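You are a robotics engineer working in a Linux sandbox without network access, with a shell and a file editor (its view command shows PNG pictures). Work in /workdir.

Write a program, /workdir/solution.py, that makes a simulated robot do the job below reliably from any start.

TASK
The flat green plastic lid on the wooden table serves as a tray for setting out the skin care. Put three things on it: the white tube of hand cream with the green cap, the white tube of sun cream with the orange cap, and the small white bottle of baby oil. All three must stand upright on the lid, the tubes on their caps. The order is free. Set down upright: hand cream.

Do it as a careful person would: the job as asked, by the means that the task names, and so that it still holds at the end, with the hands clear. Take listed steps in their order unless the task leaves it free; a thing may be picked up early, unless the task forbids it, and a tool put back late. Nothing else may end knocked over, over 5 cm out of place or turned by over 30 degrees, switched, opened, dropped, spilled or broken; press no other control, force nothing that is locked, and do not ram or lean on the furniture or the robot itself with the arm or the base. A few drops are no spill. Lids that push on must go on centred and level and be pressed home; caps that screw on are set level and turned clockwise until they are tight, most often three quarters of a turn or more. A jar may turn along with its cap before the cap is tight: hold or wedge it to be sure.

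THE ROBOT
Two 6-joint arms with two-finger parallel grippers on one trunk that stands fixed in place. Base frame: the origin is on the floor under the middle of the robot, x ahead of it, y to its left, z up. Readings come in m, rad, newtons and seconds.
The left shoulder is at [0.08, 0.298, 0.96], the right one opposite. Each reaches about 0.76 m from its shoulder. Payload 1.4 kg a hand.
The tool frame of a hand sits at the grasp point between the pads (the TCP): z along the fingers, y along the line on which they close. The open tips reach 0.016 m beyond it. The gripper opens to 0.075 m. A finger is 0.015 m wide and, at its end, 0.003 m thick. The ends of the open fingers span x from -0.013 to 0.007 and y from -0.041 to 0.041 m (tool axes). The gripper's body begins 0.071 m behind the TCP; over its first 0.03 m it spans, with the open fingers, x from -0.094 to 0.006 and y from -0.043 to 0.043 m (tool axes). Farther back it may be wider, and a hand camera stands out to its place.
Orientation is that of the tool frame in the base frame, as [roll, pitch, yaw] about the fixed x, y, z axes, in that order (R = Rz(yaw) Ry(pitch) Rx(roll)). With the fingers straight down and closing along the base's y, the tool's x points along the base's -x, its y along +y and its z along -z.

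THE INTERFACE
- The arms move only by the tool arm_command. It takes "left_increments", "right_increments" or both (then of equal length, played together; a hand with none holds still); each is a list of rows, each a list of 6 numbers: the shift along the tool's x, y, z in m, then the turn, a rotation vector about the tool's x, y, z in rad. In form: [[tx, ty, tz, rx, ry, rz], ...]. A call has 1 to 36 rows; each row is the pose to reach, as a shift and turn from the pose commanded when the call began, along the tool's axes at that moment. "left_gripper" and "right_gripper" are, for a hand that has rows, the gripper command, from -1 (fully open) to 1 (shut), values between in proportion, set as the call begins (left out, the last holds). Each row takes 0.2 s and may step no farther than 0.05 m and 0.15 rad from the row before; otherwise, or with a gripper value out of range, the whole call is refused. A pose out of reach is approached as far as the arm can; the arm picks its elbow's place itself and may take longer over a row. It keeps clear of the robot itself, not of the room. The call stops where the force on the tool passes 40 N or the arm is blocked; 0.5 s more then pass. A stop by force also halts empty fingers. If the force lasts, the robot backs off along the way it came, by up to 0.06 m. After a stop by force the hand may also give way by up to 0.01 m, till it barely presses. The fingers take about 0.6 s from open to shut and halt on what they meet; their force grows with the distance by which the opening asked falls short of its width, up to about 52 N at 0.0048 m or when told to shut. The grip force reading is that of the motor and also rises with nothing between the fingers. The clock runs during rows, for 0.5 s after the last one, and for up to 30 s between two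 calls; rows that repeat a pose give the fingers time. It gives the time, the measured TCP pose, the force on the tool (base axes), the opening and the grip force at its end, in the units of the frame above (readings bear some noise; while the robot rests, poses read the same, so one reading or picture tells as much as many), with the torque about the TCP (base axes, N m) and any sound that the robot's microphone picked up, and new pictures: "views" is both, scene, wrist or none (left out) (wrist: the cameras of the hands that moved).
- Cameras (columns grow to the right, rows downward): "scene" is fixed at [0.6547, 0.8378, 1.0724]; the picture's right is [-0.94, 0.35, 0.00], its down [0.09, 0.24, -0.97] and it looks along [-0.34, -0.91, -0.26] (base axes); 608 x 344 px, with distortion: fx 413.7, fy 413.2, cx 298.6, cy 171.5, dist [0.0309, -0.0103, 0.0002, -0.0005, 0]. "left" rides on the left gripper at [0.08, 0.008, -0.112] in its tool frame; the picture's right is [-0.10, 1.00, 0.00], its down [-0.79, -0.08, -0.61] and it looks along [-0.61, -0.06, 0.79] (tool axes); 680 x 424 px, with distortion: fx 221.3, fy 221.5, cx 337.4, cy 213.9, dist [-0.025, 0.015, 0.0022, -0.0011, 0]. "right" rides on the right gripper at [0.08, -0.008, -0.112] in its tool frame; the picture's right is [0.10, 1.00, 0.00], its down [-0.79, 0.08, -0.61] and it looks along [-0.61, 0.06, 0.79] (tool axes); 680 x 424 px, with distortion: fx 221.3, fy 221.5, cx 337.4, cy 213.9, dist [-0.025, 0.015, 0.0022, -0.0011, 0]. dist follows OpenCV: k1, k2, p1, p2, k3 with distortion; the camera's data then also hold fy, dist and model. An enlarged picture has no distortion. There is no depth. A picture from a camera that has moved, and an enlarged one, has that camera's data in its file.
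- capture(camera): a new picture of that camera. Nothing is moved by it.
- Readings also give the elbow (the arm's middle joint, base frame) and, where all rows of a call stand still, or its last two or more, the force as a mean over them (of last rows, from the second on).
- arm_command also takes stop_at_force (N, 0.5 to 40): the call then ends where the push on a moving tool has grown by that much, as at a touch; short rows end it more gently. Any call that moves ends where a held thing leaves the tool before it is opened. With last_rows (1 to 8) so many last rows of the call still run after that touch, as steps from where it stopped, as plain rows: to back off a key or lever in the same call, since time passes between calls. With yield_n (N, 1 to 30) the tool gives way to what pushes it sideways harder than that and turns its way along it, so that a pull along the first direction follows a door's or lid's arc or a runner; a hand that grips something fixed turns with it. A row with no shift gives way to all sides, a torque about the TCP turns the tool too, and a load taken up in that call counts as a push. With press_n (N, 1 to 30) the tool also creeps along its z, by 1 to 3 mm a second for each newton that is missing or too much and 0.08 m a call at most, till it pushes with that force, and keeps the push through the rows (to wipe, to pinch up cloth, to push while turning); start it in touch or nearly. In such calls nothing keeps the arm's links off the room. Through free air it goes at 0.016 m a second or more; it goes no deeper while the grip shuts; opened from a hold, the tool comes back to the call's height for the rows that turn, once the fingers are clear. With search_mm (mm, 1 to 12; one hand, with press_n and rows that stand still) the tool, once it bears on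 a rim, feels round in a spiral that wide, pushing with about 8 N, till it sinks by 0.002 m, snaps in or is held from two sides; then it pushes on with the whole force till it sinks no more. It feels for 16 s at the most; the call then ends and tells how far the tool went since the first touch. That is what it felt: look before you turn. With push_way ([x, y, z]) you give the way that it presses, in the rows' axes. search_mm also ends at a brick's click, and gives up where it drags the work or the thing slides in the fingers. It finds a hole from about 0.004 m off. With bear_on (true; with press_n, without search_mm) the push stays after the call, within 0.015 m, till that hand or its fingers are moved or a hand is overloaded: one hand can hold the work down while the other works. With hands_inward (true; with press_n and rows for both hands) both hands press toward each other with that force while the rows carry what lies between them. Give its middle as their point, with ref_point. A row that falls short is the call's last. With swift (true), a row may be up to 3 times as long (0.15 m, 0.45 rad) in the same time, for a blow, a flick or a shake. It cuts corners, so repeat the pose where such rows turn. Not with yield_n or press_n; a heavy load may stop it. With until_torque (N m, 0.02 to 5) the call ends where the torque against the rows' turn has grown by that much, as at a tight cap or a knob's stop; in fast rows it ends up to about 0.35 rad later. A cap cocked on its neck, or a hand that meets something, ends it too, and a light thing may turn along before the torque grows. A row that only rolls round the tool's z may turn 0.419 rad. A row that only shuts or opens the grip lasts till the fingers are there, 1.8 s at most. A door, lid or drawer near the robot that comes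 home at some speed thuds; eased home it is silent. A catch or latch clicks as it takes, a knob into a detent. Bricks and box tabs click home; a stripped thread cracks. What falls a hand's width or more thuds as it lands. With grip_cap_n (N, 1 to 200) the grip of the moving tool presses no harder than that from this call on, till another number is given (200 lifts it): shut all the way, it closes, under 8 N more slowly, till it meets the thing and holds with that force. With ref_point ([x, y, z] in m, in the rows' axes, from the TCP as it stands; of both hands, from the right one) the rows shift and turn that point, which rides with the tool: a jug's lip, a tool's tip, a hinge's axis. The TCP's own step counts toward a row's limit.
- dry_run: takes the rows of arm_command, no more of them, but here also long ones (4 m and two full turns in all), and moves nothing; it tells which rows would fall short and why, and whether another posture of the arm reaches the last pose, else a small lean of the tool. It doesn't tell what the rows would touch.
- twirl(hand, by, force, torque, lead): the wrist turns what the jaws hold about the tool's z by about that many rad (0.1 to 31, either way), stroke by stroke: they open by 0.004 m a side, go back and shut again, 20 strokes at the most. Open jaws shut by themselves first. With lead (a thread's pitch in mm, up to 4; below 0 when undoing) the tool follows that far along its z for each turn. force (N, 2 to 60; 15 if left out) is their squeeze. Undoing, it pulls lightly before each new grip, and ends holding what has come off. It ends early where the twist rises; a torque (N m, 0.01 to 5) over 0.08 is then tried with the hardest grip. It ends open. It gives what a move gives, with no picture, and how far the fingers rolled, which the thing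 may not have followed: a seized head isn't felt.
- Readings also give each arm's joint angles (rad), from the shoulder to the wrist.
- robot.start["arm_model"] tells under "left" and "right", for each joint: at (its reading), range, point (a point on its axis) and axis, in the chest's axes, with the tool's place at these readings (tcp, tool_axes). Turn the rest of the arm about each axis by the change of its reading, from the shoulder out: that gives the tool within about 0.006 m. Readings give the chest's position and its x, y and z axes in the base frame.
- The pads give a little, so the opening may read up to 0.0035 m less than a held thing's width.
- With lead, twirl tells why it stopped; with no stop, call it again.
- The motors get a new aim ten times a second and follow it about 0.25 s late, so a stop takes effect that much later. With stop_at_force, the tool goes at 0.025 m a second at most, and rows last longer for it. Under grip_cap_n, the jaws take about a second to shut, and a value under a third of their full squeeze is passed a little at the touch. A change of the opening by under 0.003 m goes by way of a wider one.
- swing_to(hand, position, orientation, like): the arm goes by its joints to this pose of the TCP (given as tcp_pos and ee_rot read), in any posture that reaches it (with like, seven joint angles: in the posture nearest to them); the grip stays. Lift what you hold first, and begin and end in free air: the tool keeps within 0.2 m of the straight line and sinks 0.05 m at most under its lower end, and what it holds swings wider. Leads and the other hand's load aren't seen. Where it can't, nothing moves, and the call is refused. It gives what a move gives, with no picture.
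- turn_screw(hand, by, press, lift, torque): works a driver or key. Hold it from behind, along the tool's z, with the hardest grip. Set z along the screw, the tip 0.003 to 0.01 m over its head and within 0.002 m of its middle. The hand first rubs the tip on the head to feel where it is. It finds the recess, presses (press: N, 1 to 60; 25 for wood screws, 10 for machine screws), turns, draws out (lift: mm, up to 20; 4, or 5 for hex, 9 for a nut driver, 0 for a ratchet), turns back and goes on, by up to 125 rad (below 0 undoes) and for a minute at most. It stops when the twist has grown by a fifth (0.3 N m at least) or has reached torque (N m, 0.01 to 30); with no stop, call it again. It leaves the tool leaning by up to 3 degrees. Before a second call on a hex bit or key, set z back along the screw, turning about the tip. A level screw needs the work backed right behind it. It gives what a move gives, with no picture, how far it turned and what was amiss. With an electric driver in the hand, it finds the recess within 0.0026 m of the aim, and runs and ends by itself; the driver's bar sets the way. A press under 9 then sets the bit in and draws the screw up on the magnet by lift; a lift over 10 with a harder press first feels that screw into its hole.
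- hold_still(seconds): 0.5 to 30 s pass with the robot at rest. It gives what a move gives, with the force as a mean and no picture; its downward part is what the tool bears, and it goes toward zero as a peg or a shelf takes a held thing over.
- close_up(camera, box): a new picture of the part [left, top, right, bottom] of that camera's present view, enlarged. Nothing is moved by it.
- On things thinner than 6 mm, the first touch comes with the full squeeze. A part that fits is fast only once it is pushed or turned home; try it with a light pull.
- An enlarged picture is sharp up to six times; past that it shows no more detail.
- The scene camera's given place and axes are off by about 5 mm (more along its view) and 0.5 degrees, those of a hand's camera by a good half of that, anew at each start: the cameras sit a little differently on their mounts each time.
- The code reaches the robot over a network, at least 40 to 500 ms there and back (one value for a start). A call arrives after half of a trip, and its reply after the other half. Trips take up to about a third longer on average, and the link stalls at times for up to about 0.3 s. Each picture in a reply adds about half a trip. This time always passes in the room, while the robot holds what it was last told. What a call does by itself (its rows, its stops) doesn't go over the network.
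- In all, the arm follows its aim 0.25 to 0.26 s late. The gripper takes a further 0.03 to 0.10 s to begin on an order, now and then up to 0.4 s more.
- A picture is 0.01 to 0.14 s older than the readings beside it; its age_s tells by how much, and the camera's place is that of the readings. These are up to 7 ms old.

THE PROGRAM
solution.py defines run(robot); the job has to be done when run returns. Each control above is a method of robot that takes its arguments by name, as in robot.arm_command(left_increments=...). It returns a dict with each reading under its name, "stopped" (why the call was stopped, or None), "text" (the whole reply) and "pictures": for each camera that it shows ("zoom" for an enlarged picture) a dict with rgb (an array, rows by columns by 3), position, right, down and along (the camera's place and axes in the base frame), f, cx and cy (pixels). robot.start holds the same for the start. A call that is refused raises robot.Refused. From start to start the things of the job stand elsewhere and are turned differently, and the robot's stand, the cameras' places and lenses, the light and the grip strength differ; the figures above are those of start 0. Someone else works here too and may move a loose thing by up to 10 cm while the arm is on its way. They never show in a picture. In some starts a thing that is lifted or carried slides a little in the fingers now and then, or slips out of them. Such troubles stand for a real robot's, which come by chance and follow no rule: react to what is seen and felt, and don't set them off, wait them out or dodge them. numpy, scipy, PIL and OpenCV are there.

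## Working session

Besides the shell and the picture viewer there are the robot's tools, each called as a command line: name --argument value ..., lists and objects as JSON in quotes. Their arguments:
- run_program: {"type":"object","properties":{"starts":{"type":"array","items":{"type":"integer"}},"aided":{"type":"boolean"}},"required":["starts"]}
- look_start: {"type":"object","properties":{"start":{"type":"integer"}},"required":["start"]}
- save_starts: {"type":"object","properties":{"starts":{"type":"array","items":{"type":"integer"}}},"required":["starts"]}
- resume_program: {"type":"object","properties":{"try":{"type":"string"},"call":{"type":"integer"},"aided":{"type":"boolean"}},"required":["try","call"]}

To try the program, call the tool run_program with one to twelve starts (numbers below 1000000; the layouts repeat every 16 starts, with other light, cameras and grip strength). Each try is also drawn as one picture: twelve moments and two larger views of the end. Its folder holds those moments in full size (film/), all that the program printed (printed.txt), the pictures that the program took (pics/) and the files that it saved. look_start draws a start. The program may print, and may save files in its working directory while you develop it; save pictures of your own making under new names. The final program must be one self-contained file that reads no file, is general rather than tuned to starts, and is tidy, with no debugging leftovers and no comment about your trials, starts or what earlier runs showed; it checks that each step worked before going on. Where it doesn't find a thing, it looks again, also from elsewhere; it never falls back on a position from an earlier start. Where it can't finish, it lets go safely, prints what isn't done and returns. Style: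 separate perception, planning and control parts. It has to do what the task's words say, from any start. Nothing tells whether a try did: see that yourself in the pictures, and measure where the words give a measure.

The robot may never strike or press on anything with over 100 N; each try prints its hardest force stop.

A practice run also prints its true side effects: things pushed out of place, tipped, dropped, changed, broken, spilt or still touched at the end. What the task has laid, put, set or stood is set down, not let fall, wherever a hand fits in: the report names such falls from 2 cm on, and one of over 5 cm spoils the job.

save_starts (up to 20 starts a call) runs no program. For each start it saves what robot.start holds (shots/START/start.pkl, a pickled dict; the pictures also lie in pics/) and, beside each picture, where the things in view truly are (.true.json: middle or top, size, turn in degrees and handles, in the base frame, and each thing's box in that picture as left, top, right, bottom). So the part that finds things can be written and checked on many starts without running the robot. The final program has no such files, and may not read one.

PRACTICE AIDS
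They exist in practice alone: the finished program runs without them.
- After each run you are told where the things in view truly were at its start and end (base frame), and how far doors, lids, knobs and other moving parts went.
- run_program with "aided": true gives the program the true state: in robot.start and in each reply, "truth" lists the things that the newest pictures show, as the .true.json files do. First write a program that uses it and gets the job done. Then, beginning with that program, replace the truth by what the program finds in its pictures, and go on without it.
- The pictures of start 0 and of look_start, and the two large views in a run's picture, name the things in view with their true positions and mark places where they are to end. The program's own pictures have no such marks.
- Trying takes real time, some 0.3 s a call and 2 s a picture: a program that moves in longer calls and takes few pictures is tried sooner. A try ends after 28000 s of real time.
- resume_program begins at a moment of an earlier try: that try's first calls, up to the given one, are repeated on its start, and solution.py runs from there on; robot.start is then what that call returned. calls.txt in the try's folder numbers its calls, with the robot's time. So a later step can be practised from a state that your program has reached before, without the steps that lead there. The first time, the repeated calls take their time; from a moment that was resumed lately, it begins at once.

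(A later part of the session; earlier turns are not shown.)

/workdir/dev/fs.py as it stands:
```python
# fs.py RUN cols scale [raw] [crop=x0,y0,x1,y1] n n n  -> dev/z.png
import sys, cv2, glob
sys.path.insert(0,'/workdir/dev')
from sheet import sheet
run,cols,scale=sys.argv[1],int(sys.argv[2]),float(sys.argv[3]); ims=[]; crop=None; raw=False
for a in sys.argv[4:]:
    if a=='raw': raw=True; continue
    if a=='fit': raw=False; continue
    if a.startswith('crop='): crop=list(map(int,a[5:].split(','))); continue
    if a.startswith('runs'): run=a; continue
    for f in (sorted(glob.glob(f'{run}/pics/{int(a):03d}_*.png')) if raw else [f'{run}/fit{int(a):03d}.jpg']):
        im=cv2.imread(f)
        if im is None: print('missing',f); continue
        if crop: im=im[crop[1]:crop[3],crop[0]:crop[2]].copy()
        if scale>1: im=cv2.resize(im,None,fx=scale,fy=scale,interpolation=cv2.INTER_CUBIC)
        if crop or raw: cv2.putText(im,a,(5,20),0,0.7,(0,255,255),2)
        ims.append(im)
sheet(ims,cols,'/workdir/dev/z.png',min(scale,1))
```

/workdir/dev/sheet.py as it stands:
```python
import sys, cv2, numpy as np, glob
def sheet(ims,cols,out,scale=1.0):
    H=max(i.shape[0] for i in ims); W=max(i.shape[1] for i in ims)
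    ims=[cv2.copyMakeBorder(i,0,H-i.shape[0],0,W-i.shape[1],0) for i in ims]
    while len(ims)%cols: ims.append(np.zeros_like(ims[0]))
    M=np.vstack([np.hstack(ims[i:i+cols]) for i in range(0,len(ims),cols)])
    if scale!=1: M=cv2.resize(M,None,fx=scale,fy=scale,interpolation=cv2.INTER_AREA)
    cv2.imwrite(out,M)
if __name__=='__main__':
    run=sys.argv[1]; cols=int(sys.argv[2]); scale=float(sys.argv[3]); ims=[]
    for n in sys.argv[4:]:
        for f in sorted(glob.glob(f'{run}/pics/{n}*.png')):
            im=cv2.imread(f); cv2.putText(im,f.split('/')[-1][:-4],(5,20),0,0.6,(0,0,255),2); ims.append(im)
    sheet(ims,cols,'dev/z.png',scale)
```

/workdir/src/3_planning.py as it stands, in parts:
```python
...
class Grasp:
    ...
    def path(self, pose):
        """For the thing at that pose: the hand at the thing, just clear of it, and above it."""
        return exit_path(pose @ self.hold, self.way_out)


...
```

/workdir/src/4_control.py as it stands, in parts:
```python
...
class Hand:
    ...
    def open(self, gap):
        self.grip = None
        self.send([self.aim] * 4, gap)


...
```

```bash
cd /workdir; grep -n -B12 -A24 "SETBACK the left hand fell" runs/016_start47/log.txt | cut -c1-230
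```

```text
9-  6   18.6 look right tray=1 d[0 7 5 -0 -1 -1] | hand 1.07/1.0 e[1 0]-2 | sun  0.94/1.0 e[1 2]3 | baby 0.82/1.0 e[-0 3]
10-  6   18.6 == reach_for baby oil left out(0.05, 0.05) gap0.075
11-  7   23.1   go r [300 -405 1040] az0 t20 miss[0.9 0.4 0.7 0.4 -0.1 0.4] bias[-1 -0 1] gap74.8
12-  9   25.5   go l [368 227 950] az-13 t35 miss[-4.1 -0.8 -1.9 0.3 0.8 0.1] bias[2 -1 -0] gap74.9
13- 10   25.5 look left tray=1 d[0 1 4 1 1 0] | hand 0.62/0.6 e[1 0]-2 | sun  1.13/1.0 e[1 4]3 | baby 0.75/1.0 e[1 2]
14- 11   28.9   go l [384 222 882] az-13 t40 miss[-0.2 -1.7 -0.6 -0.3 0.2 0.1] bias[2 0 0] gap74.9
15- 12   28.9 look left tray=1 d[-1 -1 4 0 0 -0] | hand 0.56/0.6/0.57 e[1 0]-2 | sun  1.09/1.0 e[1 4]3 | baby 0.74/1.0 e[-1 2]
16- 13   33.4   go l [431 211 832] az-13 t40 miss[1.8 -0.6 -0.2 0.1 0.1 -0.0] bias[1 1 0] gap74.9
17- 14   33.4 look left tray=1 d[-1 -1 3 0 0 -0] | sun  1.14/0.9 e[1 2]-2 | baby 0.64/0.8/0.65 e[-1 1]
18- 14   33.4 == take
19- 15   39.5   shut -> 0.0473
20- 17   42.7    !! arm_command stopped in row 3 (left hand): the held thing left the tool; the commanded pose is now the measured one []
21: 17   42.7 SETBACK the left hand fell short: stopped in row 3 (left hand): the held thing left the tool; the commanded pose is now the measured one
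22- 17   42.7 == put_aside
23- 17   42.7 == carry
24- 18   42.7 look left tray=1 d[0 -0 -2 -0 -0 0] | sun  1.17/1.0 e[1 3]-2 || held q0.76 z-0 lean1.4 hold[11 -3 120] t39 TRUE z-1 tilt0
25- 18   42.7 == set_down
26- 19   46.0   go l [437 209 880] az-13 t39 miss[-6.1 0.6 -6.5 0.4 1.8 0.1] bias[3 -0 3] gap25.7
27- 20   47.3   go l [437 209 880] az-13 t39 miss[-2.7 -0.2 -1.7 -0.0 0.7 -0.1] bias[5 -0 4] gap25.7
28- 21   48.4   go l [437 209 880] az-13 t39 miss[-1.8 -0.0 -1.1 -0.1 0.6 -0.1] bias[6 -0 5] gap25.7
29- 22   48.4 look left tray=1 d[-1 -1 -1 0 0 -0] | sun  1.17/1.0 e[1 3]-2 || held q0.79 z6 lean0.5 hold[11 -3 120] t39 TRUE z4 tilt2
30- 23   53.1   go l [433 208 866] az-14 t39 miss[5.1 -0.6 5.5 -0.6 -1.5 -0.0] bias[6 -0 5] gap25.6
31- 23   53.1 == let_go
32- 25   57.6   go l [390 219 921] az-14 t40 miss[2.2 0.2 2.4 -0.2 -0.9 -0.0] bias[4 -0 3] gap74.5
33- 26   57.6 look left tray=1 d[1 -0 -1 -0 -0 0] | hand 0.00/0.4 ? e[1 0]-2 | sun  1.12/1.0 e[0 3]-2 | baby 0.75/1.0 e[0 0]
34- 27   60.6   go l [375 223 951] az-14 t35 miss[3.3 0.1 5.1 -0.1 -0.8 0.3] bias[3 -0 1] gap74.5
35- 27   60.6 == reach_for baby oil left out(0.05, 0.05) gap0.075
36- 29   63.2   go l [375 251 950] az-38 t35 miss[1.5 -1.8 -0.4 0.1 0.0 -0.1] bias[2 1 1] gap74.5
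37- 30   63.2 look left tray=1 d[1 -0 -0 2 0 -0] | sun  1.14/0.7 e[0 3]-7 | baby 0.69/1.0 e[1 1]
38- 31   67.1   go l [387 242 882] az-38 t40 miss[-0.5 -0.2 -1.3 -0.1 0.3 -0.1] bias[2 1 2] gap74.5
39- 32   67.1 look left tray=1 d[-0 -0 3 0 0 -0] | sun  1.04/0.6 e[0 3]-7 | baby 0.67/1.0/0.76 e[2 -0]
40- 33   71.8   go l [427 211 832] az-38 t40 miss[1.8 0.6 0.1 0.0 -0.4 0.3] bias[1 0 2] gap74.5
41- 34   71.8 look left tray=1 d[-4 1 5 0 0 0] | sun  1.02/0.6 e[0 3]-7 | baby 0.76/0.9 e[2 -1]
42- 35   74.4   go l [427 210 832] az-38 t40 miss[0.8 1.4 -0.5 0.1 -0.1 0.2] bias[1 -0 2] gap74.5
43- 36   74.4 look left tray=1 d[-1 -0 1 0 0 0] | sun  1.02/0.6 e[0 3]-7 | baby 0.76/0.8 e[1 -1]
44- 36   74.4 == take
45- 37   79.4   shut -> 0.0469
```

```bash
cd /workdir; sed -n 92,175p runs/016_start47/log.txt | cut -c1-230; echo; sed -n 1,10p runs/016_start38/log.txt | cut -c1-200;  sed -n 24,35p runs/016_start38/log.txt | cut -c1-200; sed -n 68,92p runs/016_start38/log.txt | cut -c1-200
```

```text
 90  172.2   go l [422 31 845] az33 t40 miss[-0.2 1.7 0.8 0.3 0.3 0.1] bias[2 -1 1] gap67.9
 91  172.2 look left tray=1 d[3 2 -2 0 -1 0] | hand 0.00/0.4 ? e[0 -0]-2 | sun  0.98/0.9 e[1 -3]3 | baby 0.61/0.9/0.60 e[2 -0]
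 92  175.9   go l [424 30 845] az33 t40 miss[1.2 0.8 0.4 0.2 -0.1 0.2] bias[1 -1 1] gap67.9
 93  175.9 look left tray=1 d[2 1 -0 0 -0 0] | hand 0.00/0.4 ? e[0 -0]-2 | sun  1.00/0.9 e[1 -3]-2 | baby 0.61/0.9/0.60 e[3 0]
 93  175.9 == take
 94  182.7   shut -> 0.0224
 96  185.5   go l [426 30 883] az34 t40 miss[-1.5 -0.3 -3.7 0.2 0.5 0.1] bias[2 -1 3] gap22.4
 96  185.5 == carry
 97  185.5 look left tray=1 d[-2 -1 2 0 1 -0] | hand 0.94/0.9 e[2 1]-2 || held q0.88 z38 lean2.2 hold[-1 0 90] t40 TRUE z35 tilt1
 98  189.9 SETBACK what the left hand holds has slid in its fingers
 98  189.9 == put_aside
 98  189.9 == carry
 99  189.9    held quality 0.403929887521984
 99  189.9 SETBACK the sun cream isn't seen in the hand
 99  189.9 == carry
100  189.9    held quality 0.2504234789117148
100  189.9 SETBACK the sun cream isn't seen in the hand
100  189.9 == carry
101  189.9    held quality 0.40115638149428956
101  189.9 SETBACK the sun cream isn't seen in the hand
103  197.0   go l [450 39 836] az26 t40 miss[24.7 -1.6 40.6 -0.6 -8.0 0.9] bias[2 -1 3] gap7.7
103  197.0 == let_go
104  198.9    TRUTH moved sun cream tube [0.441, 0.023, 0.824] -> [0.414, 0.023, 0.824] -156.0 10
105  202.3    TRUTH moved sun cream tube [0.414, 0.023, 0.824] -> [0.426, 0.017, 0.822] -158.0 0
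105  202.3   go l [430 15 927] az27 t47 miss[1.6 -0.5 1.5 -0.2 -0.4 -0.1] bias[1 -1 2] gap68.3
106  202.3 look left tray=1 d[-2 1 4 0 0 0] | hand 0.89/0.9 e[2 1]3 | sun  0.20/1.0 ? - | baby 0.65/0.8/0.63 e[0 1] || held q0.40 z46 lean6.8 hold[6 5 89] t34 TRUE z-0 tilt0
106  202.3 SETBACK the sun cream isn't seen where it should be
107  205.9   go l [417 8 954] az27 t35 miss[-0.1 -1.1 2.1 -0.4 -0.3 -0.4] bias[1 -0 1] gap68.3
107  205.9 == survey
108  208.3   go l [290 195 1090] az-10 t25 miss[0.7 -0.6 2.1 -0.3 -0.5 0.0] bias[1 0 0] gap74.9
109  208.3 look left tray=1 d[4 3 -7 3 -1 -0] | hand 0.96/0.7 e[2 1]3 | sun  0.00/0.0/1.04 e[1 4]-2 | baby 0.87/1.0 e[-2 2]
110  240.6   go l [300 405 1040] az0 t20 miss[2.2 -0.3 1.4 0.3 0.0 -0.2] bias[-0 0 -1] gap74.9
111  242.9   go r [290 -195 1090] az34 t25 miss[0.7 -1.7 -3.4 -0.0 0.6 -0.2] bias[2 -2 1] gap75.2
112  242.9 look right tray=1 d[-2 1 3 -0 -0 -0] | hand 1.09/1.0 e[2 2]3 | sun  1.04/1.0 e[0 2]-2 | baby 0.81/1.0 e[-0 1]
112  242.9 == reach_for sun cream left out(0.05, 0.05) gap0.068
113  246.9   go r [300 -405 1040] az0 t20 miss[-0.5 -3.5 2.0 -0.6 -0.0 0.0] bias[2 -0 -0] gap75.2
115  250.4   go l [360 7 950] az13 t35 miss[-0.9 1.0 -1.5 0.3 0.3 0.1] bias[0 -0 0] gap67.9
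116  250.4 look left tray=1 d[-4 -4 2 -2 -1 -0] | hand 0.96/1.0 e[3 2]3 | sun  1.04/1.0 e[-0 3]3 | baby 0.77/0.5 e[-0 1]
117  253.7   go l [375 6 895] az18 t40 miss[-1.0 0.2 -1.4 0.0 -0.0 0.2] bias[1 -0 1] gap67.9
118  253.7 look left tray=1 d[-1 -0 0 -1 -0 -0] | hand 0.89/1.0 e[3 2]-2 | sun  0.99/1.0 e[-1 1]3
119  257.9   go l [422 21 845] az18 t40 miss[0.8 -1.7 1.5 -0.2 -0.4 0.1] bias[0 1 0] gap67.9
120  257.9 look left tray=1 d[1 0 -0 0 -0 0] | hand 0.92/0.6 e[3 2]-2 | sun  0.93/0.9 e[-1 1]3
120  257.9 == take
121  264.0   shut -> 0.0223
123  267.2 SETBACK what the left hand holds has slid in its fingers
123  267.2 == put_aside
123  267.2 == carry
124  267.2 look left tray=1 d[0 -0 2 0 1 0] | hand 0.76/0.6 e[3 2]-2 | baby 0.68/1.0 e[0 1] || held q0.96 z6 lean1.0 hold[-5 -1 126] t41 TRUE z-0 tilt0
124  267.2 == set_down
125  269.8   go l [422 21 886] az18 t41 miss[-0.3 -0.1 -1.5 -0.0 -0.0 -0.0] bias[0 1 1] gap10.5
126  269.8 look left tray=1 d[0 -0 1 -0 -0 0] | hand 0.74/0.6 e[3 2]-2 | baby 0.67/1.0/0.67 e[1 2] || held q0.97 z7 lean0.1 hold[-5 -1 126] t41 TRUE z-0 tilt1
127  273.6   go l [421 20 872] az18 t41 miss[3.5 0.4 11.4 0.3 -1.9 0.3] bias[0 1 1] gap10.4
127  273.6 == let_go
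129  278.3   go l [377 5 933] az18 t43 miss[-0.3 1.9 0.2 0.2 0.4 -0.2] bias[0 -0 1] gap67.8
130  278.3 look left tray=1 d[0 -2 -0 -0 0 -0] | hand 0.92/1.0 e[3 2]-2 | sun  0.88/1.0 e[-1 1]-1 | baby 0.77/0.5 e[1 2]
131  281.3   go l [363 0 950] az18 t35 miss[-1.6 0.1 1.1 -0.1 0.2 0.2] bias[1 -0 0] gap67.8
131  281.3 == reach_for sun cream left out(0.05, 0.05) gap0.068
133  283.7   go l [363 31 950] az-6 t35 miss[-0.6 -0.3 -1.4 -0.1 0.1 -0.1] bias[2 -0 1] gap67.8
134  283.7 look left tray=1 d[-0 1 -2 1 -1 -0] | hand 0.86/0.8 e[3 2]-2 | sun  1.04/1.0 e[0 3]4 | baby 0.69/1.0 e[-1 2]
135  287.1   go l [379 27 895] az-1 t40 miss[-0.4 0.8 -0.8 0.2 -0.1 0.1] bias[2 -1 1] gap67.8
136  287.1 look left tray=1 d[1 1 3 -0 0 0] | hand 0.00/0.4 ? e[3 2]-2 | sun  1.01/1.0 e[-1 2]4 | baby 0.68/0.9/0.68 e[-1 1]
137  291.5   go l [428 25 845] az-1 t40 miss[2.2 -1.9 2.2 -0.1 -0.6 -0.2] bias[1 0 0] gap67.8
138  292.9   go l [428 25 845] az-1 t40 miss[-0.0 -0.4 -0.9 -0.3 0.1 0.1] bias[1 1 1] gap67.8
139  292.9 look left tray=1 d[-1 -1 1 0 0 -0] | sun  0.96/0.9 e[-0 2]4 | baby 0.66/0.7/0.66 e[1 1]
139  292.9 == take
140  298.9   shut -> 0.0249
142  302.2   go l [425 24 882] az-1 t40 miss[-2.4 2.0 -5.4 0.4 1.3 0.0] bias[2 -0 3] gap24.6
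143  303.2   go l [425 24 882] az-1 t40 miss[-0.2 -0.5 -1.8 -0.1 0.3 0.2] bias[2 -0 4] gap24.6
143  303.2 == carry
144  303.2 look left tray=1 d[0 -0 -0 0 0 0] | baby 0.71/1.0 e[0 1] || held q0.84 z41 lean0.8 hold[-4 -1 86] t40 TRUE z38 tilt0
151  314.4   go l [624 112 876] az-18 t40 miss[-2.0 0.5 -2.7 0.1 0.5 -0.1] bias[3 -0 6] gap24.5
152  314.4 look left tray=1 d[-3 -3 4 2 0 1] | hand 1.04/1.0 e[-1 2]-2 | baby 0.70/1.0 e[-2 3] || held q0.94 z39 lean3.1 hold[-0 -0 83] t40 TRUE z31 tilt2
152  314.4 == set_down
153  317.8   go l [627 111 856] az-18 t40 miss[-3.6 0.6 0.8 0.4 0.3 0.1] bias[5 -1 5] gap24.5
154  319.1   go l [627 111 856] az-18 t40 miss[2.2 -0.8 1.0 -0.2 -0.4 -0.1] bias[4 -0 5] gap24.5
155  319.1 look left tray=1 d[0 1 -1 -0 -0 -0] | hand 1.07/0.9 e[-1 3]-2 | baby 0.69/1.0 e[-2 4] || held q0.94 z20 lean0.7 hold[-2 -0 84] t39 TRUE z14 tilt1
156  321.9   go l [630 111 843] az-19 t39 miss[4.4 -1.1 12.4 -0.7 -1.6 -0.0] bias[4 -0 5] gap24.5
156  321.9 == let_go
158  326.5   go l [587 126 906] az-19 t41 miss[0.2 -0.2 -1.3 -0.2 -0.1 0.0] bias[4 -0 5] gap67.6
159  326.5 look left tray=1 d[2 -1 -1 -0 -0 -0] | hand 1.00/0.9 e[-0 1]-2 | sun  0.98/1.0 e[-1 1]0 | baby 0.72/1.0 e[-2 1]
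160  329.4   go l [573 131 951] az-19 t35 miss[3.4 1.3 1.8 0.1 -0.9 -0.2] bias[2 -1 4] gap67.6
160  329.4 == survey
161  332.3   go l [290 195 1090] az-10 t25 miss[0.7 -1.4 -1.0 0.1 0.5 0.3] bias[2 -0 5] gap74.7
162  332.3 look left tray=1 d[3 2 -6 -1 -1 0] | hand 0.97/0.8 e[-0 1]-2 | sun  1.05/1.0 e[-1 1]0 | baby 0.82/0.9 e[-2 1]

  0    0.0 finger offsets [[np.float64(0.0005000000000000003)], [np.float64(0.0004999999999999999)]]
  0    0.0 look scene tray=1 d[-0 0 2 0 -0 -0] | hand 0.00/0.0/1.20 e[2 1]-6 | sun  0.00/0.0/1.24 e[1 1]-1 | baby 0.00/0.0/1.03 e[1 -0]
  0    0.0 == survey
  1    6.7   go r [300 -405 1040] az0 t20 miss[-1.9 1.0 0.7 0.1 0.1 0.4] bias[1 -1 -0] gap75.0
  2    8.8   go l [290 195 1090] az4 t25 miss[0.1 -0.2 4.0 -0.4 -0.7 -0.3] bias[-0 0 -2] gap75.0
  3    8.8 look left tray=1 d[-1 -12 -4 -2 -4 0] | hand 1.17/1.0 e[2 3]-1 | sun  1.17/1.0 e[2 3]-1 | baby 0.79/1.0 e[0 -0]
  4   13.4   go l [300 405 1040] az0 t20 miss[-1.4 1.3 -3.1 0.1 0.5 0.1] bias[1 -1 -0] gap75.0
  5   15.8   go r [290 -195 1090] az35 t25 miss[1.4 -0.5 -2.5 -0.3 0.3 -0.4] bias[0 -0 1] gap75.0
  6   15.8 look right tray=1 d[5 -8 -5 -2 1 1] | hand 1.06/1.0 e[-1 3]-1 | sun  0.99/0.7 e[2 3]-1 | baby 0.60/1.0/0.55 e[1 -1]
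  6   15.8 == reach_for baby oil left out(0.05, 0.05) gap0.075
 25   49.7   go l [606 333 873] az3 t28 miss[-2.0 0.3 -4.1 0.3 0.5 -0.1] bias[5 1 6] gap47.3
 26   49.7 look left tray=1 d[-1 -3 -5 0 0 0] || held q0.93 z29 lean1.0 hold[3 1 83] t29 TRUE z30 tilt7
 26   49.7 == set_down
 27   52.6   go l [606 333 856] az3 t29 miss[-1.9 0.1 -3.7 0.3 0.3 -0.0] bias[6 1 8] gap47.3
 28   53.8   go l [606 333 856] az3 t29 miss[-1.7 0.0 -3.6 0.0 0.8 -0.0] bias[7 1 9] gap47.3
 29   54.9   go l [606 333 856] az3 t29 miss[-0.2 0.2 -3.4 0.1 0.1 -0.0] bias[7 1 11] gap47.3
 30   54.9 look left tray=1 d[-0 -1 -0 -0 -0 -0] || held q0.97 z17 lean0.4 hold[3 1 83] t29 TRUE z19 tilt7
 31   57.6   go l [605 331 842] az3 t29 miss[0.9 0.0 4.0 -0.1 -0.3 0.0] bias[7 1 11] gap47.3
 31   57.6 == let_go
 32   60.2    TRUTH moved baby oil bottle [0.605, 0.336, 0.833] -> [0.598, 0.336, 0.832] -122.0 0
 33   62.9   go l [556 328 896] az3 t29 miss[6.3 0.4 7.3 0.2 -1.9 0.1] bias[3 1 7] gap74.9
 34   62.9 look left tray=1 d[2 -0 2 0 -0 -0] | baby 1.05/1.0 e[-1 -1]
 72  132.5   go l [365 -16 845] az-98 t35 miss[1.2 0.3 1.7 0.3 -0.1 0.1] bias[0 -0 0] gap68.1
 73  132.5 look left tray=0 d[-3 -2 -1 -0 -1 -0] | hand 0.99/1.0 e[-23 3]9
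 74  135.4   go l [368 -14 845] az-98 t35 miss[-0.7 -1.5 0.7 -0.2 -0.2 -0.2] bias[1 0 0] gap68.1
 75  135.4 look left tray=0 d[-1 -1 -3 0 -0 -0] | hand 0.99/0.9 e[-22 5]9
 75  135.4 == take
 76  141.1   shut -> 0.0244
 78  144.0   go l [367 -17 880] az-98 t35 miss[-2.1 1.9 -4.4 0.4 0.8 -0.4] bias[2 -1 2] gap24.1
 78  144.0 == carry
 79  144.0 look left tray=0 d[0 0 0 0 0 0] || held q0.81 z34 lean0.5 hold[-2 0 90] t35 TRUE z33 tilt1
 87  157.6   go l [606 122 880] az2 t35 miss[-0.8 -0.6 -1.2 0.1 0.6 -0.1] bias[2 -0 3] gap24.1
 88  157.6 look left tray=1 d[-8 10 6 -4 2 1] | sun  0.92/1.0 e[-0 2]-1 | baby 0.72/0.6 ? e[-1 -0] || held q0.85 z41 lean4.3 hold[-3 0 88] t35 TRUE z41 tilt6
 88  157.6 == set_down
 89  161.1   go l [584 122 861] az1 t35 miss[-2.7 1.8 -6.2 -0.2 0.8 0.3] bias[4 -1 6] gap24.1
 90  162.4   go l [584 122 861] az1 t35 miss[0.1 -0.2 -0.6 0.1 0.3 -0.2] bias[3 -1 6] gap24.1
 91  162.4 look left tray=1 d[0 2 0 -0 -0 0] | sun  0.96/1.0 e[-1 2]-1 | baby 0.81/0.6 e[-1 -0] || held q0.84 z22 lean0.2 hold[-3 0 88] t34 TRUE z22 tilt4
 92  167.0   go l [585 125 847] az2 t34 miss[0.3 -0.6 7.7 0.1 -0.9 0.0] bias[3 -1 6] gap24.0
 92  167.0 == let_go
 93  169.3    TRUTH moved hand cream tube [0.575, 0.129, 0.837] -> [0.581, 0.127, 0.835] 171.0 0
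 94  172.3   go l [535 123 905] az2 t35 miss[2.7 -0.7 3.4 -0.2 -0.8 0.4] bias[2 -1 5] gap67.8
 95  172.3 look left tray=1 d[1 -0 1 -1 -0 0] | hand 0.87/1.0 e[0 2]-1 | sun  0.91/1.0 e[-1 2]-1 | baby 0.89/1.0 e[-1 0]
 96  175.7   go l [520 123 951] az2 t35 miss[1.9 -0.5 4.7 -0.5 -0.6 0.0] bias[1 -0 2] gap67.8
 96  175.7 == survey
 97  178.2   go l [290 195 1090] az4 t25 miss[1.4 -0.5 3.8 -0.4 -0.9 -0.2] bias[0 -0 0] gap74.6
 98  178.2 look left tray=1 d[-1 -2 -4 -1 -0 -0] | hand 1.00/1.0 e[0 2]-1 | sun  1.02/1.0 e[1 2]-1 | baby 1.03/0.7 e[-1 0]
 99  182.6   go l [300 405 1040] az0 t20 miss[0.6 -0.9 -0.9 0.0 0.1 -0.1] bias[-0 0 1] gap74.6
```

```bash
cd /workdir; timeout 60 python3 dev/fs.py runs/016_start47 2 1 raw 97 99 106 109; cat dev/held.py; python3 - <<'E'
import pickle
d=pickle.load(open('runs/016_start47/looks.pkl','rb'))
for n in range(96,106):
    r=d['log'][n]
    print(n,r.get('t'),r.get('left_tcp_pos'),r.get('left_finger_gap'),r.get('left_wrist_force'),[(t['centre'],t['yaw'],t['tilt']) for t in r.get('truth',[]) if 'sun' in t['name']])
E
```

```text
# held.py 'runs/010*': replays find_held in sequence
exec(open('/workdir/dev/looks.py').read())
from multiprocessing import Pool
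cv2.setNumThreads(1)
def one(run):
    out=[]; last=None; hold=None
    for L in load_run(run):
        if not L['held'] or not L['hold']: last=None; continue
        th=BY[L['held']]; hand=P(L['hands'][L['pic'][1]][0]); v=view_of(L)
        if last is not th: hold=gripped(Pose(),P(L['hold']),th); first=hold
        last=th; t0=time.time(); s=find_held(v,th,hand,hold); dt=time.time()-t0; hold=s.pose.inv()@hand
        v.cover=v.with_body(v.cover,s.pose@th.coarse_rings,0); S=scene_of(L); p0=v.pose; observe(v,S,L['spread']); p=v.pose@p0.inv()@s.pose
        t=L['truth'][NAMES[th.name]]; c=p@[0,0,th.height/2]
        out.append((run[5:],L['n'],th.name,s.quality,(c[2]-t['centre'][2]+0.002*(not th.is_tube)*0)*1000,p.lean/DEG,t['tilt'],(hold.p-first.p)*1000,dt))
    return out
if __name__=='__main__':
    with Pool(2) as p: R=[r for rs in p.map(one,[r for g in sys.argv[1].split(',') for r in sorted(glob.glob(g))],1) for r in rs]
    for name in ('cream','oil'):
        X=[r for r in R if name in r[2]]
        print(name,len(X),'q',np.percentile([r[3]*100 for r in X],[0,10,50]),'dz',np.percentile([r[4] for r in X],[0,10,50,90,100]),'dlean',np.percentile([abs(r[5]-r[6]) for r in X],[50,90,100]),'t',np.mean([r[8] for r in X]).round(2))
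    for r in R:
        if abs(r[4])>5 or abs(r[5]-r[6])>3 or r[3]<0.65: print(r[0],r[1],r[2],f'q{r[3]:.2f} dz{r[4]:.0f} lean{r[5]:.1f} true{r[6]}',r[7])
96 185.5 [0.42, 0.0341, 0.8744] 0.0224 [3.6, -4.4, -2.5] [([0.423, 0.031, 0.857], -143.0, 1)]
97 None None None None [([0.423, 0.031, 0.857], -143.0, 1)]
98 189.9 [0.4497, 0.0421, 0.8792] 0.0079 [3.2, -3.4, 0.7] [([0.427, 0.018, 0.823], -143.0, 2)]
99 None None None None [([0.427, 0.018, 0.823], -143.0, 2)]
100 None None None None [([0.427, 0.018, 0.823], -143.0, 2)]
101 None None None None [([0.427, 0.018, 0.823], -143.0, 2)]
102 194.7 [0.4601, 0.041, 0.8765] 0.0078 [3.1, -3.7, 6.0] [([0.432, 0.019, 0.823], -151.0, 5)]
103 197.0 [0.4749, 0.042, 0.8704] 0.0077 [-0.1, -0.3, 11.2] [([0.441, 0.023, 0.824], -157.0, 13)]
104 198.9 [0.4637, 0.0409, 0.8448] 0.0684 [1.8, 0.9, 5.5] [([0.414, 0.023, 0.824], -156.0, 10)]
105 202.3 [0.432, 0.0189, 0.9219] 0.0683 [1.7, -1.5, -0.7] [([0.426, 0.017, 0.822], -158.0, 0)]Traceback (most recent call last):
  File "/workdir/dev/fs.py", line 18, in <module>
    sheet(ims,cols,'/workdir/dev/z.png',min(scale,1))
    ~~~~~^^^^^^^^^^^^^^^^^^^^^^^^^^^^^^^^^^^^^^^^^^^^
  File "/workdir/dev/sheet.py", line 3, in sheet
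    H=max(i.shape[0] for i in ims); W=max(i.shape[1] for i in ims)
ValueError: max() iterable argument is empty
```

View /workdir/dev/z.png

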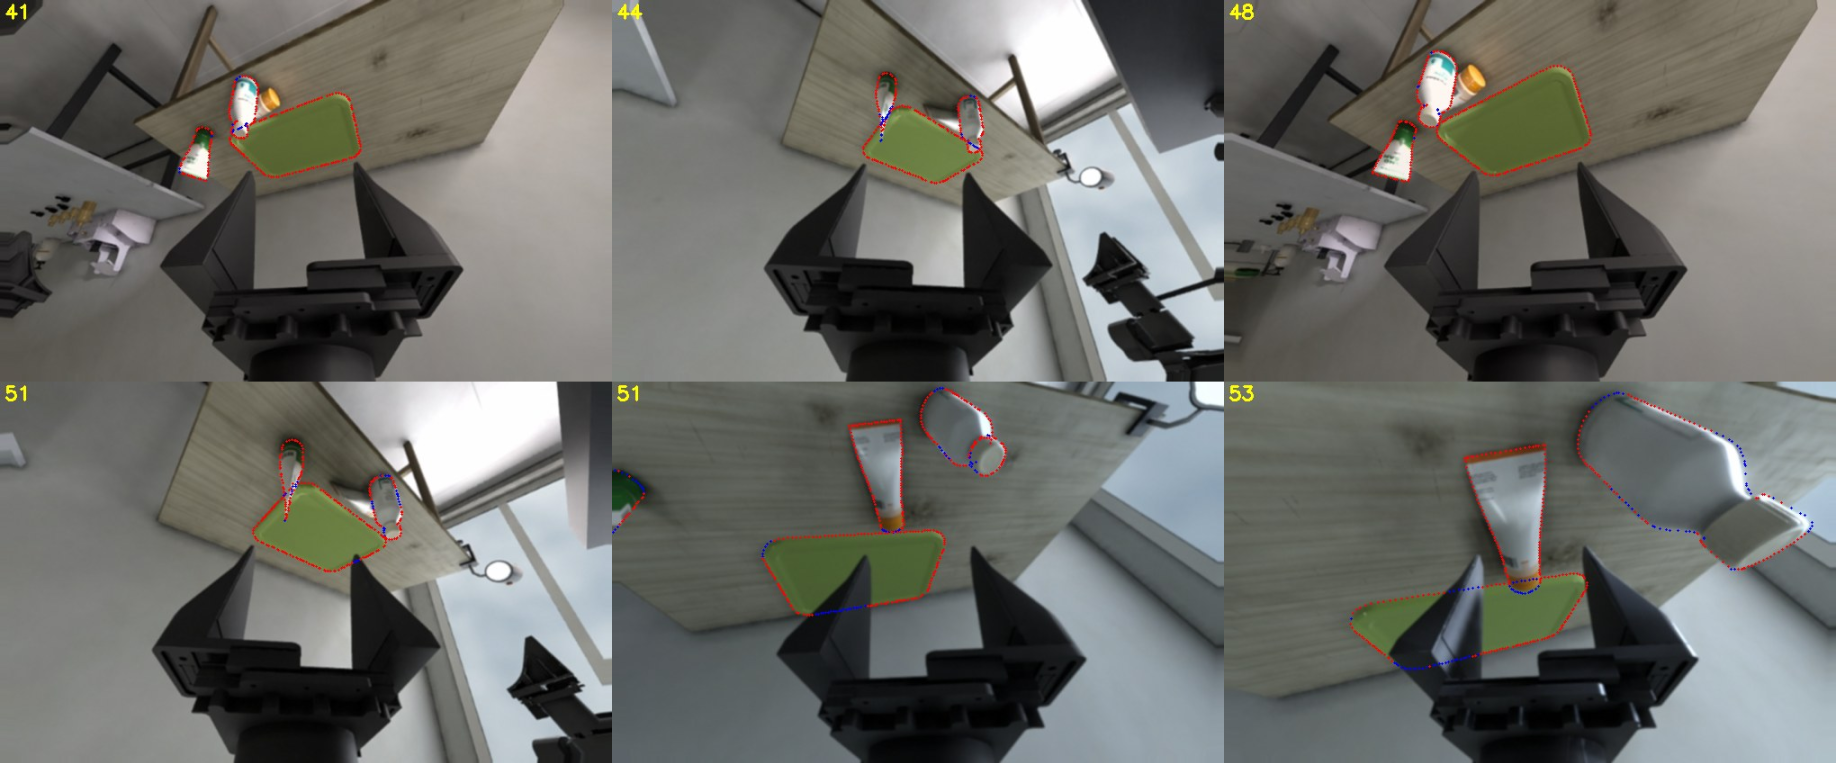

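```bash
cd /workdir; ls runs/016_start47/ | head -80 | tr '\n' ' '; ls runs/016_start47/pics | tr '\n' ' '; cat dev/looks.py; df -h . | tail -1
```

```text
calls.txt film film.png fit000.jpg fit003.jpg fit006.jpg fit010.jpg fit012.jpg fit014.jpg fit018.jpg fit022.jpg fit026.jpg fit030.jpg fit032.jpg fit034.jpg fit036.jpg fit041.jpg fit049.jpg fit051.jpg fit056.jpg fit061.jpg fit063.jpg fit065.jpg fit070.jpg fit075.jpg fit077.jpg fit081.jpg fit086.jpg fit088.jpg fit091.jpg fit093.jpg fit097.jpg fit106.jpg fit109.jpg fit112.jpg fit116.jpg fit118.jpg fit120.jpg fit124.jpg fit126.jpg fit130.jpg fit134.jpg fit136.jpg fit139.jpg fit144.jpg fit152.jpg fit155.jpg fit159.jpg fit162.jpg fit165.jpg log.txt looks.pkl pics printed.txt solution.py 000_left.json 000_left.png 000_right.json 000_right.png 000_scene.json 000_scene.png 004_left.json 004_left.png 008_right.json 008_right.png 013_left.json 013_left.png 016_left.json 016_left.png 018_left.json 018_left.png 023_left.json 023_left.png 028_left.json 028_left.png 033_left.json 033_left.png 038_left.json 038_left.png 041_left.json 041_left.png 043_left.json 043_left.png 046_left.json 046_left.png 052_left.json 052_left.png 062_left.json 062_left.png 064_left.json 064_left.png 071_left.json 071_left.png 077_right.json 077_right.png 080_right.json 080_right.png 082_right.json 082_right.png 088_right.json 088_right.png 094_right.json 094_right.png 096_right.json 096_right.png 101_right.json 101_right.png 107_left.json 107_left.png 110_left.json 110_left.png 113_left.json 113_left.png 116_left.json 116_left.png 121_left.json 121_left.png 123_left.json 123_left.png 124_left.json 124_left.png 125_left.json 125_left.png 131_left.json 131_left.png 135_left.json 135_left.png 139_right.json 139_right.png 143_left.json 143_left.png 146_left.json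 146_left.png 148_left.json 148_left.png 153_left.json 153_left.png 155_left.json 155_left.png 159_left.json 159_left.png 164_left.json 164_left.png 166_left.json 166_left.png 169_left.json 169_left.png 175_left.json 175_left.png 183_left.json 183_left.png 187_left.json 187_left.png 191_left.json 191_left.png 194_left.json 194_left.png 198_right.json 198_right.png exec(open('/workdir/dev/load.py').read())
import os
def P(x): return None if x is None else Pose(*x)
BY={t.name:t for t in THINGS}
def load_run(run):
    D=pickle.load(open(f'{run}/looks.pkl','rb')); files=sorted(glob.glob(f'{run}/pics/*.png'))
    cams={}
    for f in files:
        j=json.load(open(f[:-4]+'.json')); cams.setdefault(f.split('_')[-1][:-4],[]).append((f,j))
    used=set(); out=[]
    for L in D['looks']:
        n,cam,meta=L['pic']
        if n==0 and cam!='scene': continue
        c=[(f,j) for f,j in cams[cam] if f not in used and (n==0)==('/000_' in f)]
        pos=lambda j:j.get('position') or j.get('pos') or j['camera']['position']
        c=[x for x in c if np.linalg.norm(np.subtract(pos(x[1]),meta['position']))<2e-4] or c
        L['file']=c[0][0]; used.add(L['file']); L['n']=n; L['run']=run; out.append(L)
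    return out
def view_of(L,hands=True):
    pic=dict(L['pic'][2]); pic['rgb']=cv2.imread(L['file'])[:,:,::-1]
    v=View(pic); v.pose=P(L['cam'])
    if hands:
        for side,(p,gap) in L['hands'].items():
            if L['pic'][1] in (side,'scene'): v.add_hand(P(p),gap)
    return v
def scene_of(L):
    S=Scene(P(L['tray']),{BY[k]:P(p) for k,p in L['poses'].items()}); S.grain={BY[k]:g for k,g in L['grain'].items()}; S.upset={BY[k] for k in L.get("upset",[])}; S.held=BY.get(L['held']); return S
def truth_of(L):
    """true poses in the program's frame"""
    T=true_scene(L['truth'].values()); tr=P(L['tray'])
    if tr is None: return T
    T.tray=standing(T.tray.p,heading(tr.R[:,0])+wrap(heading(T.tray.R[:,0])-heading(tr.R[:,0]),np.pi))
    al=tr@T.tray.inv()
    return Scene(tr,{t:al@p for t,p in T.poses.items() if t.name!=L['held'] and L['truth'][NAMES[t.name]]['tilt']<2})
/dev/vda        252G  2.6G   79G   4% /
```

```bash
cd /workdir; python3 - <<'E'
import cv2,sys
sys.path.insert(0,'dev')
from sheet import sheet
sheet([cv2.imread(f'runs/016_start47/pics/{n}_left.png') for n in (121,123,131,135)],2,'dev/z.png',1)
E
```

```text
(no output)
```

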